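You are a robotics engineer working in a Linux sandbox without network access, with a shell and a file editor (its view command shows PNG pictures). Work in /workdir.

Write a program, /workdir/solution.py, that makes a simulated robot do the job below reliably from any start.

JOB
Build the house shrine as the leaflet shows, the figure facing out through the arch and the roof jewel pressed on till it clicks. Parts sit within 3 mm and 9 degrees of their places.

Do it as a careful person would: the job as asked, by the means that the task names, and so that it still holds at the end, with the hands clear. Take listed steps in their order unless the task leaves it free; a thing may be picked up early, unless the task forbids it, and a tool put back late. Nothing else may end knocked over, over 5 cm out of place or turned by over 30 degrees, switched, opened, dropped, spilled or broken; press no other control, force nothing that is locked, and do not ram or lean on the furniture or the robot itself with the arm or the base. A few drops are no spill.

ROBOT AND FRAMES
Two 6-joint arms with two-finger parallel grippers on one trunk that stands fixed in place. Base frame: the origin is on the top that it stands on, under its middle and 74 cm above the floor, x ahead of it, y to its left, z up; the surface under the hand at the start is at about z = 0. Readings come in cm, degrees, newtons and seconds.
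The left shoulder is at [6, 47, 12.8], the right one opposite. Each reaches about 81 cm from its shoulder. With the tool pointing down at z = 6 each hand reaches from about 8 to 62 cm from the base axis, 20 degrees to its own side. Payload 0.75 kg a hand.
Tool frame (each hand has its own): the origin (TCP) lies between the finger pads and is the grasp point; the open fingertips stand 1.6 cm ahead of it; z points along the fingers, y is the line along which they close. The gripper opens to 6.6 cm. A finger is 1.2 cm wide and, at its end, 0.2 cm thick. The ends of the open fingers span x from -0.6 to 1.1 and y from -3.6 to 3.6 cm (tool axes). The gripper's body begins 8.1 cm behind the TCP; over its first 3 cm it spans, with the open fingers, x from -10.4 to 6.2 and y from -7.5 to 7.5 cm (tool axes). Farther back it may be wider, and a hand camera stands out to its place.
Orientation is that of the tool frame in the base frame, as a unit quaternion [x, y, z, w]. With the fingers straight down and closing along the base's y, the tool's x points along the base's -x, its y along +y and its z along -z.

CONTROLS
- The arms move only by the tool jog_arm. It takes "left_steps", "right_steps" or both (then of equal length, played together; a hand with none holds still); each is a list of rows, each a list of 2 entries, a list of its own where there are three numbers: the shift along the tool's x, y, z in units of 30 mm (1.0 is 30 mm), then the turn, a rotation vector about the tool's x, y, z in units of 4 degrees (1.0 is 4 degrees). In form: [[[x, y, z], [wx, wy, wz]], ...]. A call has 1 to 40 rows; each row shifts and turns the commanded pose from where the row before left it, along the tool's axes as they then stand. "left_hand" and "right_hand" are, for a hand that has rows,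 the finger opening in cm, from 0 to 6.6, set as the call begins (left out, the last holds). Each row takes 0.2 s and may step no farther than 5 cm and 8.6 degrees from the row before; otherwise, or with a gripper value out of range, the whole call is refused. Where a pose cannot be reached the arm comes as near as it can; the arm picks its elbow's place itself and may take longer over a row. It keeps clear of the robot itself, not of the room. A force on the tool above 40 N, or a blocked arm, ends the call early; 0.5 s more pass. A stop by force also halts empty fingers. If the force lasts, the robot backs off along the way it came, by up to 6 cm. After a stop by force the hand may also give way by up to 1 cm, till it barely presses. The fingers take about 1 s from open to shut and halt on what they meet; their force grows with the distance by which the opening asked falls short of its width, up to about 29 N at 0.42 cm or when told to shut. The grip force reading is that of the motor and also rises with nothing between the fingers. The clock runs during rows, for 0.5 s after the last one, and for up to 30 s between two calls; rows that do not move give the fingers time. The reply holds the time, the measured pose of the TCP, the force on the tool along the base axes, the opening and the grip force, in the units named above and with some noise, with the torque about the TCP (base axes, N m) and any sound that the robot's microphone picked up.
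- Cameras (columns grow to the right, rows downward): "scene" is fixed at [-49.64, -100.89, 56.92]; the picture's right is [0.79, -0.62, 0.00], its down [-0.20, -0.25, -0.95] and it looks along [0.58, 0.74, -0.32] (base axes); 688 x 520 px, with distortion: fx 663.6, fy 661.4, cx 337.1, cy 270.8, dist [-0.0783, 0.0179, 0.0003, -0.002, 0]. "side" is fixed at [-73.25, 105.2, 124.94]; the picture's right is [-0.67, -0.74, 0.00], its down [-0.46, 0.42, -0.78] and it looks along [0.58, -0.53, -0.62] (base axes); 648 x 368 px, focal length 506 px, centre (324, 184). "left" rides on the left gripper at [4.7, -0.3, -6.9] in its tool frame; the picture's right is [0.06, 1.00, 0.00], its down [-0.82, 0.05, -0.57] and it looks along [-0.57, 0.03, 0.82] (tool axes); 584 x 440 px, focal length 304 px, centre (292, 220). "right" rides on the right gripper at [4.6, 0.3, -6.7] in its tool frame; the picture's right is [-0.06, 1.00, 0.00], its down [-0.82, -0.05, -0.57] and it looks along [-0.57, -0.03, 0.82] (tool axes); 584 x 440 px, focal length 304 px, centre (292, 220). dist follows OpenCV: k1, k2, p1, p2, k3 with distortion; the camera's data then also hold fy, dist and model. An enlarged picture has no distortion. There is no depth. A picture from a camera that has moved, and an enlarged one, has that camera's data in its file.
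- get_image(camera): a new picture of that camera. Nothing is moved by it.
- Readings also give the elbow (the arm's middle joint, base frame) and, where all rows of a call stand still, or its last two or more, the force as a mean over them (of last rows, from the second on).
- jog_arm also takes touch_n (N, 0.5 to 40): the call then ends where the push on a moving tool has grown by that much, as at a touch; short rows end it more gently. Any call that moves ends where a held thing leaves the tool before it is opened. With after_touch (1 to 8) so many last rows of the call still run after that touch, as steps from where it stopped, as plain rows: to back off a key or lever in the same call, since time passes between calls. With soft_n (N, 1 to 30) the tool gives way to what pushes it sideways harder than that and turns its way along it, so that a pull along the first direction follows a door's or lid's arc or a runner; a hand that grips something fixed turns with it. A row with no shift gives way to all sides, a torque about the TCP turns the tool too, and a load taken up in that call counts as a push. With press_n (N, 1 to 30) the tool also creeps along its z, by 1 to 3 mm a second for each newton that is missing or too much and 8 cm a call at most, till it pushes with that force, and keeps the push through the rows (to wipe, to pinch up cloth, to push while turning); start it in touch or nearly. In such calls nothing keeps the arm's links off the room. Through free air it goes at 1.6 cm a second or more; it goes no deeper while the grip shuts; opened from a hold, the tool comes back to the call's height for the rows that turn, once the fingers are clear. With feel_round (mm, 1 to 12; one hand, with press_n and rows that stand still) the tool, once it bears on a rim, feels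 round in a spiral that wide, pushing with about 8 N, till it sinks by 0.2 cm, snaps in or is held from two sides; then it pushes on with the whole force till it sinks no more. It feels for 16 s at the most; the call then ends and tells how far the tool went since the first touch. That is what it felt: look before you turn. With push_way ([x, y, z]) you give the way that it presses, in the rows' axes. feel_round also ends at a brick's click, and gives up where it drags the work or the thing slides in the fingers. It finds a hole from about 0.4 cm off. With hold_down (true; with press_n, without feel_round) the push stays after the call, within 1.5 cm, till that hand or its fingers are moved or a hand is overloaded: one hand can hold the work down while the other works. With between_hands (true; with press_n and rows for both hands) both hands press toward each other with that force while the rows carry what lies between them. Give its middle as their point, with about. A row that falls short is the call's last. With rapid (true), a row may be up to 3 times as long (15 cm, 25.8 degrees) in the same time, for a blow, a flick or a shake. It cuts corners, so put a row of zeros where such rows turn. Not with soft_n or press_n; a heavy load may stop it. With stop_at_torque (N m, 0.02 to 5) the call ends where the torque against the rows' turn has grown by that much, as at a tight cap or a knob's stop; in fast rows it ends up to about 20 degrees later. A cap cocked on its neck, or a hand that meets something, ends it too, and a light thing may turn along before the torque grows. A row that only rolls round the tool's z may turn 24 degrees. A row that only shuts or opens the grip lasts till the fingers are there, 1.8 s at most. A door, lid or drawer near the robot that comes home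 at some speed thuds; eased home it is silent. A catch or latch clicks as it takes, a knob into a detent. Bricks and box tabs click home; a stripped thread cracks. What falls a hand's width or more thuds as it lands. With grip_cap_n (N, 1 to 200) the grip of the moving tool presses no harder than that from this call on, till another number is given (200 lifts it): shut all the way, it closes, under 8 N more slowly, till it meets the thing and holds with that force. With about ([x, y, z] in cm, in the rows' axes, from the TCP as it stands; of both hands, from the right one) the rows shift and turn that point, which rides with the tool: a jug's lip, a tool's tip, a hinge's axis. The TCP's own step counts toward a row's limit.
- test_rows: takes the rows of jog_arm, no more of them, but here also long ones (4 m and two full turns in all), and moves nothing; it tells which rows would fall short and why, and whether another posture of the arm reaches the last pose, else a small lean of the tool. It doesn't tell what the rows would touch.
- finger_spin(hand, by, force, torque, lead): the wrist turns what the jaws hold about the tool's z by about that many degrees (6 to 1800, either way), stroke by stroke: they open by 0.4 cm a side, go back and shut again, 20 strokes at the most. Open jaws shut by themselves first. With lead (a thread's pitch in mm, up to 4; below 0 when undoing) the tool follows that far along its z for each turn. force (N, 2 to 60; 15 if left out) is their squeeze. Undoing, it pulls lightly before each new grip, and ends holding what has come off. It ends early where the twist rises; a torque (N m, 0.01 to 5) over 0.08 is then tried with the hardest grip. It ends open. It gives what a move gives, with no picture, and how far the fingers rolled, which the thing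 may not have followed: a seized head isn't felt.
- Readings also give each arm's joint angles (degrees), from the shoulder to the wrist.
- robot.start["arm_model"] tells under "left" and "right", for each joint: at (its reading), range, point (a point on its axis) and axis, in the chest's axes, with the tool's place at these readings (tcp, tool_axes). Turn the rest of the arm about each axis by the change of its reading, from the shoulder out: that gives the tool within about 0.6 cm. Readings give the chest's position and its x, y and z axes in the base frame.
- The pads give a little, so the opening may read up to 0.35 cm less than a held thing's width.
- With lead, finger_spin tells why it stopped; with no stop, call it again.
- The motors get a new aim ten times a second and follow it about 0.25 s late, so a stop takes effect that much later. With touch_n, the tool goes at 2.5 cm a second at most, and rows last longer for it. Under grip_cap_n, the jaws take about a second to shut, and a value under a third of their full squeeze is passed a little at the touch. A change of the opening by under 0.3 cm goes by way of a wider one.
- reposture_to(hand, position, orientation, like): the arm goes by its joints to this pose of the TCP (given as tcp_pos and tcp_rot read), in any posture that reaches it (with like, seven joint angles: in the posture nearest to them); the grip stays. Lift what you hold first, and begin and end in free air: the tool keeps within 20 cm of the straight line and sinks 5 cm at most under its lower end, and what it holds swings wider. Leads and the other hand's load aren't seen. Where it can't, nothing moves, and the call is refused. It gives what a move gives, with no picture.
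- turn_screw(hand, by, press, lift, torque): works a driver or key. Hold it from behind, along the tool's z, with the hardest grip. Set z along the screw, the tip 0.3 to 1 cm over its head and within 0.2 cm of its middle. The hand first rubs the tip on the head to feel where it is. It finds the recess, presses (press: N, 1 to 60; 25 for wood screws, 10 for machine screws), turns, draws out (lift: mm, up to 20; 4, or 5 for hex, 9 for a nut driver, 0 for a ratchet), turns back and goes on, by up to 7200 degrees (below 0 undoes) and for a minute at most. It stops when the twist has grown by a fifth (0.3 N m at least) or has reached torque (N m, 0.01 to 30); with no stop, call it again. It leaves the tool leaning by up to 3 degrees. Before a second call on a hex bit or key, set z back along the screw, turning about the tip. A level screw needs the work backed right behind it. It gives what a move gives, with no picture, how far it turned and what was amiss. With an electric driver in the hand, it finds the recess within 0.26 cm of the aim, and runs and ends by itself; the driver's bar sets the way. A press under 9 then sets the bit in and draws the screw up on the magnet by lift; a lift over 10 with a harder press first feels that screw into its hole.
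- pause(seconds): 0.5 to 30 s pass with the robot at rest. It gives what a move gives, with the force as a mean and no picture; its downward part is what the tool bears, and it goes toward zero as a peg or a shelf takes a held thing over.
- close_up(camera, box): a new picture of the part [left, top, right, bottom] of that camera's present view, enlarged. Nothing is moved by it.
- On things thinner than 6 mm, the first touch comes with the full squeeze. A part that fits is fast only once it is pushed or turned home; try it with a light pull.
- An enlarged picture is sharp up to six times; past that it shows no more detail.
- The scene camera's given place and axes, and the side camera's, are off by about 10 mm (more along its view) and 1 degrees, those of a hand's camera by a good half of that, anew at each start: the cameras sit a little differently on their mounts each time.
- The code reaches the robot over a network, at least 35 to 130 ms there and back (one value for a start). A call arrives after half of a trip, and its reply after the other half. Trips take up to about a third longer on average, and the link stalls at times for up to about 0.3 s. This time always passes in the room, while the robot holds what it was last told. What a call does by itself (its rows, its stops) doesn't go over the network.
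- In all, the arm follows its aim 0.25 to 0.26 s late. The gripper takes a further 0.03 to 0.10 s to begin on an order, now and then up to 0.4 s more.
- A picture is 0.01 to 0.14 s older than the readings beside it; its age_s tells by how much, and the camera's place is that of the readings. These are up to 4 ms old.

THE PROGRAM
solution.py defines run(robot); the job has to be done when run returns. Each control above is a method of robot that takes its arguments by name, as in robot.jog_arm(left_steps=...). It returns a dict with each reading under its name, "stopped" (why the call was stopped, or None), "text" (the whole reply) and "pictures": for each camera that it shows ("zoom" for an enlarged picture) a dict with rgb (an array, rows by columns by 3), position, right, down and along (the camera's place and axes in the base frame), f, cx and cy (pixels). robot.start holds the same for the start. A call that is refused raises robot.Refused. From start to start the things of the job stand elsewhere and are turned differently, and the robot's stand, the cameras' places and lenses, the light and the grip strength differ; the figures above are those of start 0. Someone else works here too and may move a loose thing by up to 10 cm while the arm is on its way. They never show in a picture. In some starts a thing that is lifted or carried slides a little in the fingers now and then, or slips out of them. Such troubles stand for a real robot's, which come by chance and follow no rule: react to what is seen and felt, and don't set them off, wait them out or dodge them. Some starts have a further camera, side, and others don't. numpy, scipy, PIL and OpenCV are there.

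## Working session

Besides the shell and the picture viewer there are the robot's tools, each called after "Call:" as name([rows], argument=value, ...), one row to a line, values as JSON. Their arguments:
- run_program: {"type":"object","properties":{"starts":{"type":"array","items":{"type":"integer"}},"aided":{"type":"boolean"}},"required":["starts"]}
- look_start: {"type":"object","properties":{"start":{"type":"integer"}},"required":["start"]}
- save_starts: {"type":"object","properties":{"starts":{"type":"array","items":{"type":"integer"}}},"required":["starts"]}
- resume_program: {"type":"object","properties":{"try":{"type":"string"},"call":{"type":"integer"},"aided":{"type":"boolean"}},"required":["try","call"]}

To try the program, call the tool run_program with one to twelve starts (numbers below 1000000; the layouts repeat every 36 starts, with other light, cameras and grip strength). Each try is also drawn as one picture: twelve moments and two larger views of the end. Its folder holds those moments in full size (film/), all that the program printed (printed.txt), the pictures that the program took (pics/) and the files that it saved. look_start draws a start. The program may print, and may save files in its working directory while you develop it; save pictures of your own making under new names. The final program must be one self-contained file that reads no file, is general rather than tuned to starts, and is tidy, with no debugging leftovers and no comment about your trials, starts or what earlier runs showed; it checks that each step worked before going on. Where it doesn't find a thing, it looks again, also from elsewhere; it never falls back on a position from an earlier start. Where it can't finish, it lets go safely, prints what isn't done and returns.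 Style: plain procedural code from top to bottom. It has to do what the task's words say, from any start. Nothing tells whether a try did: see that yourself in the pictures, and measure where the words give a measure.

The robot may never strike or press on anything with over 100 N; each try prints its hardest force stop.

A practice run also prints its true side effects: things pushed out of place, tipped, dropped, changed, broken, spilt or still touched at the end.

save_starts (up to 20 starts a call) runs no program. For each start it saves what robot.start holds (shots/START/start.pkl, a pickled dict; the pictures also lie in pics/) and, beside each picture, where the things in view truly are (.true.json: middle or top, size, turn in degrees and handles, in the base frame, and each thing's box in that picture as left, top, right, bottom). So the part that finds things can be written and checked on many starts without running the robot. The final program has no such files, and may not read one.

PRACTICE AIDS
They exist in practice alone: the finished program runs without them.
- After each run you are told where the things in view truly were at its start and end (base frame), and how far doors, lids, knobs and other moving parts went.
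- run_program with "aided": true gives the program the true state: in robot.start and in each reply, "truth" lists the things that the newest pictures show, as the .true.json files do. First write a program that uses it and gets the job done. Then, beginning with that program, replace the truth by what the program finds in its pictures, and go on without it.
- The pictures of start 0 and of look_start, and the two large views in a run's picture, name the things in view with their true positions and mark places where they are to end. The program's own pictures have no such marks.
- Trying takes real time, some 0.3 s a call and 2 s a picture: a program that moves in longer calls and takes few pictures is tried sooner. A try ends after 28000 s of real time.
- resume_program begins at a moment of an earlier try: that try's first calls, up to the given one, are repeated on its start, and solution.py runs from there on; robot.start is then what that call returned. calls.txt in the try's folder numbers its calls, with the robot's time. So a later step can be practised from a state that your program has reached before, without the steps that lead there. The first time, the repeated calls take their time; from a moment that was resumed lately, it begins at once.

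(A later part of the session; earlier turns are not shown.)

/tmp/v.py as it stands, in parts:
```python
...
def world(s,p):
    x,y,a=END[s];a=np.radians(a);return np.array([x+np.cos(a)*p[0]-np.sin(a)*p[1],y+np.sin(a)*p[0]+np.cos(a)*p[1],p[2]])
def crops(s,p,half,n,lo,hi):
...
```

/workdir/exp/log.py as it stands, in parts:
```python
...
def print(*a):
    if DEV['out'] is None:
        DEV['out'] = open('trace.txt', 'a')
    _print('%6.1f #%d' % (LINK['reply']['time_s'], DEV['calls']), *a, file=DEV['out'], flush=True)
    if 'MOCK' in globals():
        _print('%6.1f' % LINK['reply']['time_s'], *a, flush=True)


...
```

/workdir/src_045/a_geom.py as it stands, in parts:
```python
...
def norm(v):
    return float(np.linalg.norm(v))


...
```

View /tmp/a.png

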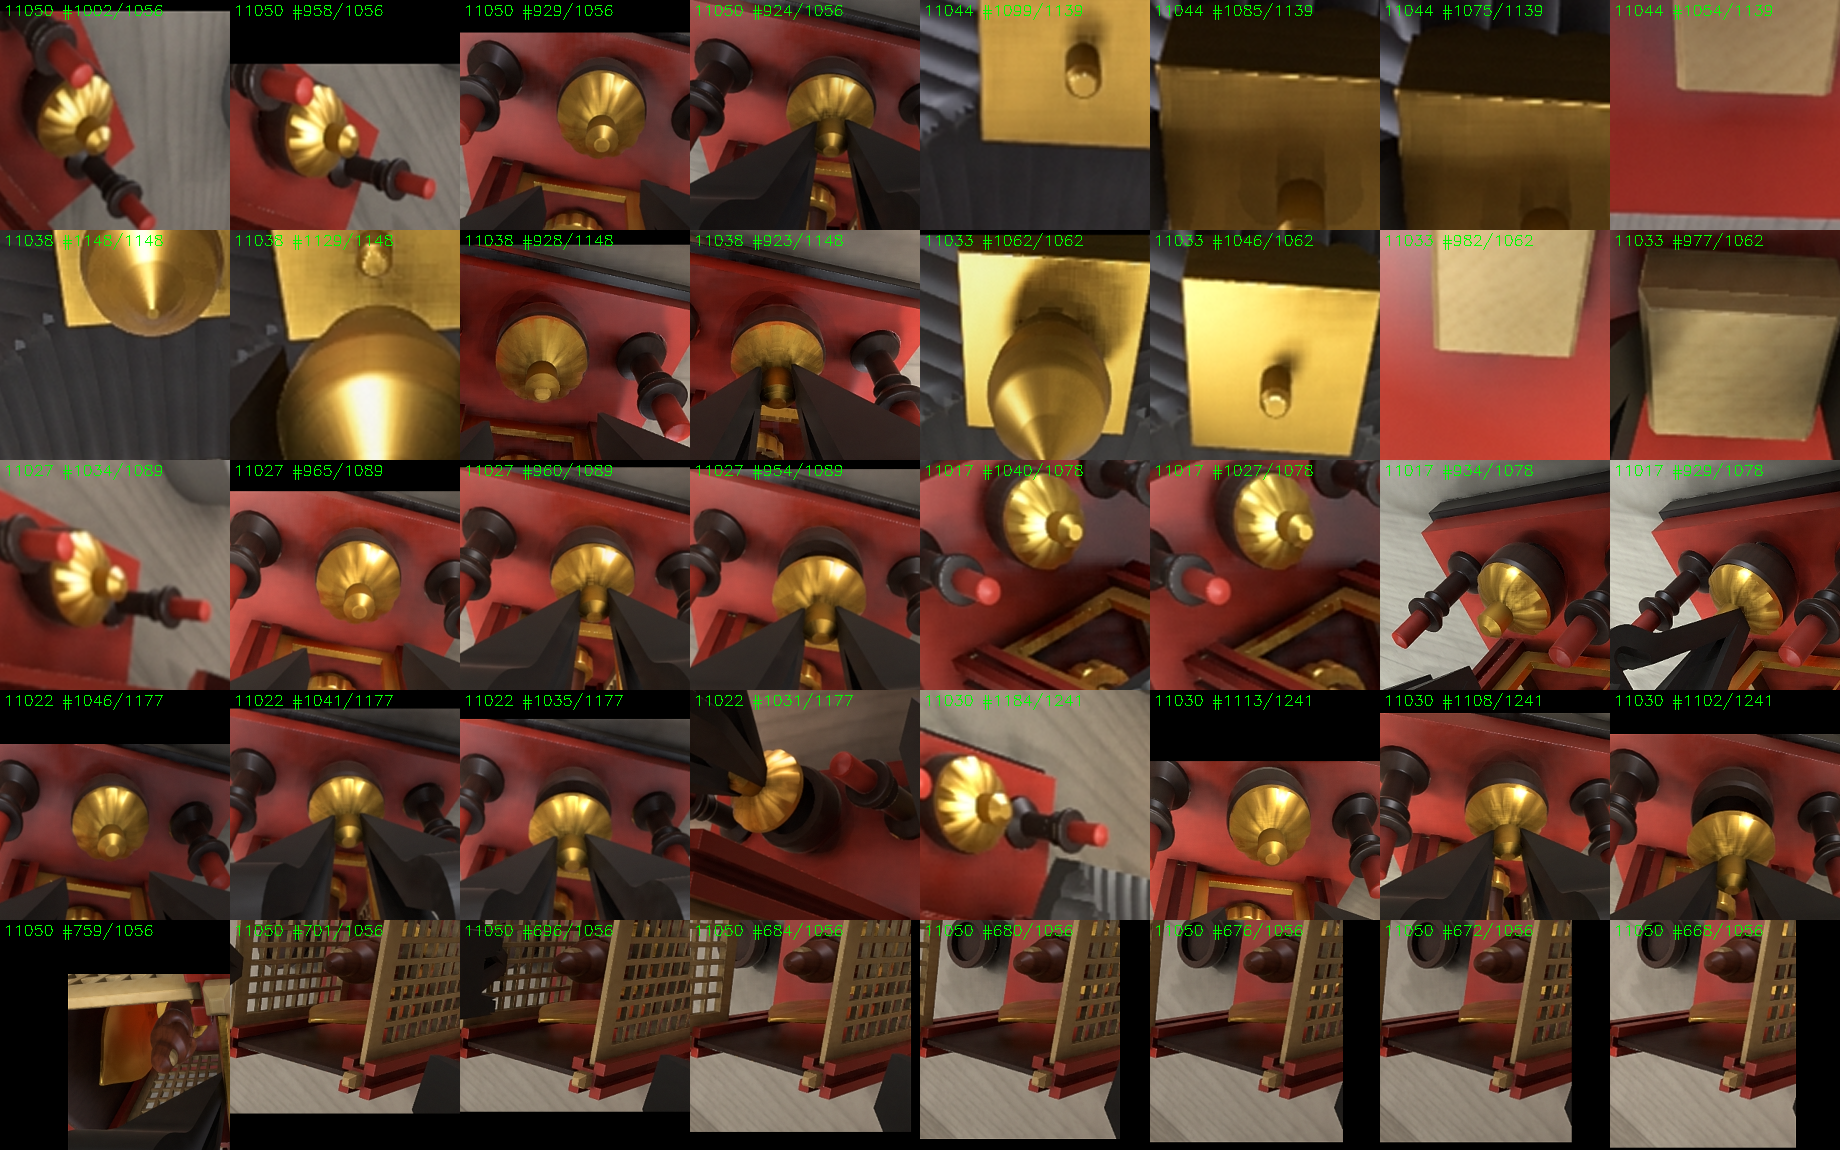

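```bash
cd /workdir; cat >> /tmp/v.py <<'EOF'
ims=crops(11044,(0,-6.9,4.8),5,4,.8,.895)+crops(11033,(0,-6.9,4.8),5,4,.8,.9)
ends=[cv2.resize(cv2.imread(f'runs/045_start{s}/film.png')[600:,55:585],(460,347)) for s in (11044,11033)]
cv2.imwrite('/tmp/a.png',np.vstack([np.hstack(ims[:4]),np.hstack(ims[4:]),np.hstack(ends)]))
P={11050:[(26.2,-3.9),(26.2,-3.9),(28.1,-8.0),(22.4,-5.5),(25.0,.4),(30.7,-2.2),(23.9,-9.7),(20.7,-1.2),(32.3,-6.5),(29.1,2.0),(26.5,-3.8),(26.5,-3.9),(15.5,-2.6),(18.9,-12.0),(17.3,-7.3)],
11044:[(20.1,-.1),(20.1,-.1),(19.5,2.8),(24.5,1.2),(21.2,-4.3),(15.7,-.9),(19.2,4.5),(25.5,-3.2),(16.7,-5.3),(23.5,5.6),(14.7,3.5),(20.1,.1),(20.1,.1),(17.4,-10.6),(27.2,-8.3)],
11038:[(24.5,-8.2),(24.5,-8.2),(21.6,-7.9),(24.9,-3.8),(28.8,-8.8),(23.8,-12.7),(19.8,-7.6),(29.3,-4.3),(28.2,-13.3),(20.4,-3.2),(19.3,-12.1),(24.4,-8.2),(24.4,-8.2),(33.4,-14.3),(34.7,-4.5)],
11033:[(29.3,-.5),(29.3,-.4),(28.4,2.3),(33.5,1.1),(30.6,-4.5),(24.9,-1.6),(27.8,4.0),(23.5,2.7),(32.1,5.4),(26.2,-5.9),(34.8,-3.2),(29.2,-.3),(29.2,-.3),(27.3,-11.2),(36.9,-8.2)],
11027:[(25.9,-3.4),(25.9,-3.3),(28.6,-2.1),(27.9,-7.3),(22.0,-5.1),(24.2,.8),(30.2,-1.4),(23.9,-9.2),(20.2,-1.0),(32.1,-5.5),(28.4,2.7),(26.2,-3.3),(26.2,-3.3),(15.0,-2.8),(19.2,-11.9)],
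11017:[(24.2,-3.7),(24.2,-3.7),(27.0,-3.0),(25.5,-8.0),(20.0,-4.7),(23.4,.7),(28.8,-2.6),(27.7,1.8),(29.8,-7.0),(19.0,-.3),(21.0,-9.1),(24.4,-3.7),(24.3,-3.8),(13.7,-1.0),(16.0,-10.8)],
11022:[(24.9,-3.1),(25.0,-3.1),(27.9,-2.9),(25.4,-7.5),(20.7,-3.3),(24.9,1.4),(29.6,-2.8),(29.4,1.7),(29.9,-7.3),(20.4,1.2),(20.9,-7.8),(25.1,-3.1),(25.1,-3.1),(15.6,-8.6),(15.1,1.4)],
11030:[(27.5,-3.8),(27.5,-3.7),(30.2,-2.5),(29.7,-7.7),(23.7,-5.6),(25.9,.4),(31.9,-1.8),(25.6,-9.6),(21.8,-1.5),(33.8,-5.8),(30.0,2.3),(27.9,-3.7),(27.9,-3.6),(16.7,-3.4),(20.9,-12.4)]}
seats=[(0,2.7),(0,5.7),(0,3),(4.5,3),(-4.5,3),(0,7.5),(0,-1.5),(4.5,7.5),(-4.5,7.5),(4.5,-1.5),(-4.5,-1.5),(5,-6.9),(-5,-6.9),(0,-6.9)]
for s,ps in P.items():
    W=np.array([world(s,(*q,0))[:2] for q in seats]); print(s,'worst mm',round(10*max(np.linalg.norm(W-p,axis=1).min() for p in ps),1))
EOF
python /tmp/v.py
```

```text
11050 worst mm 1.5
11044 worst mm 1.2
11038 worst mm 1.4
11033 worst mm 1.3
11027 worst mm 1.2
11017 worst mm 2.0
11022 worst mm 1.1
11030 worst mm 1.2
```

View /tmp/a.png

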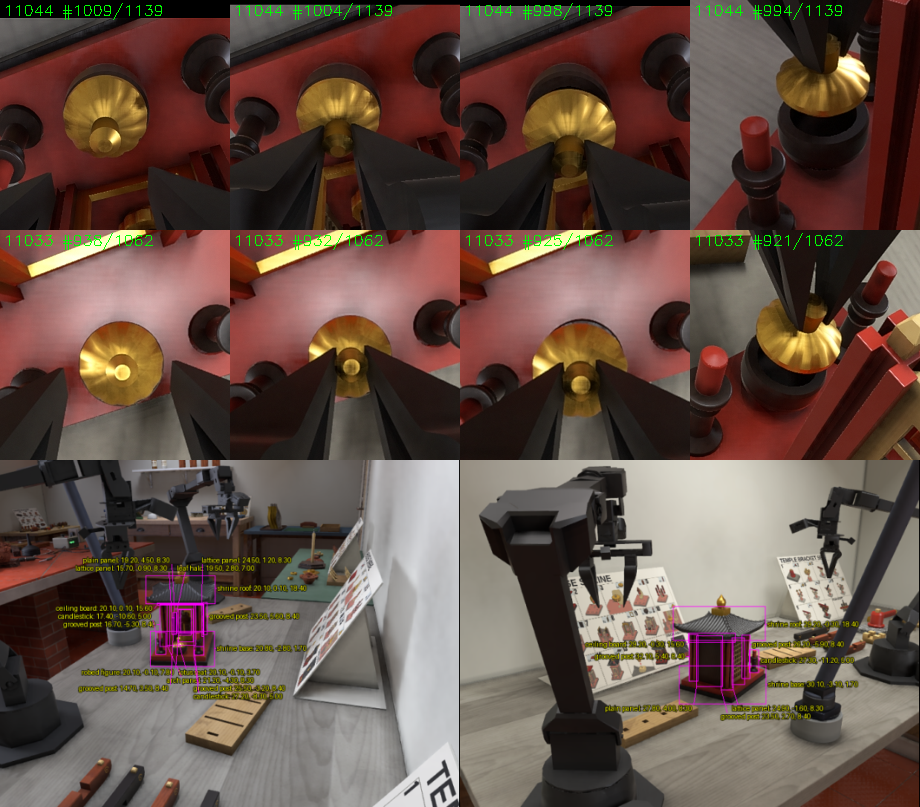

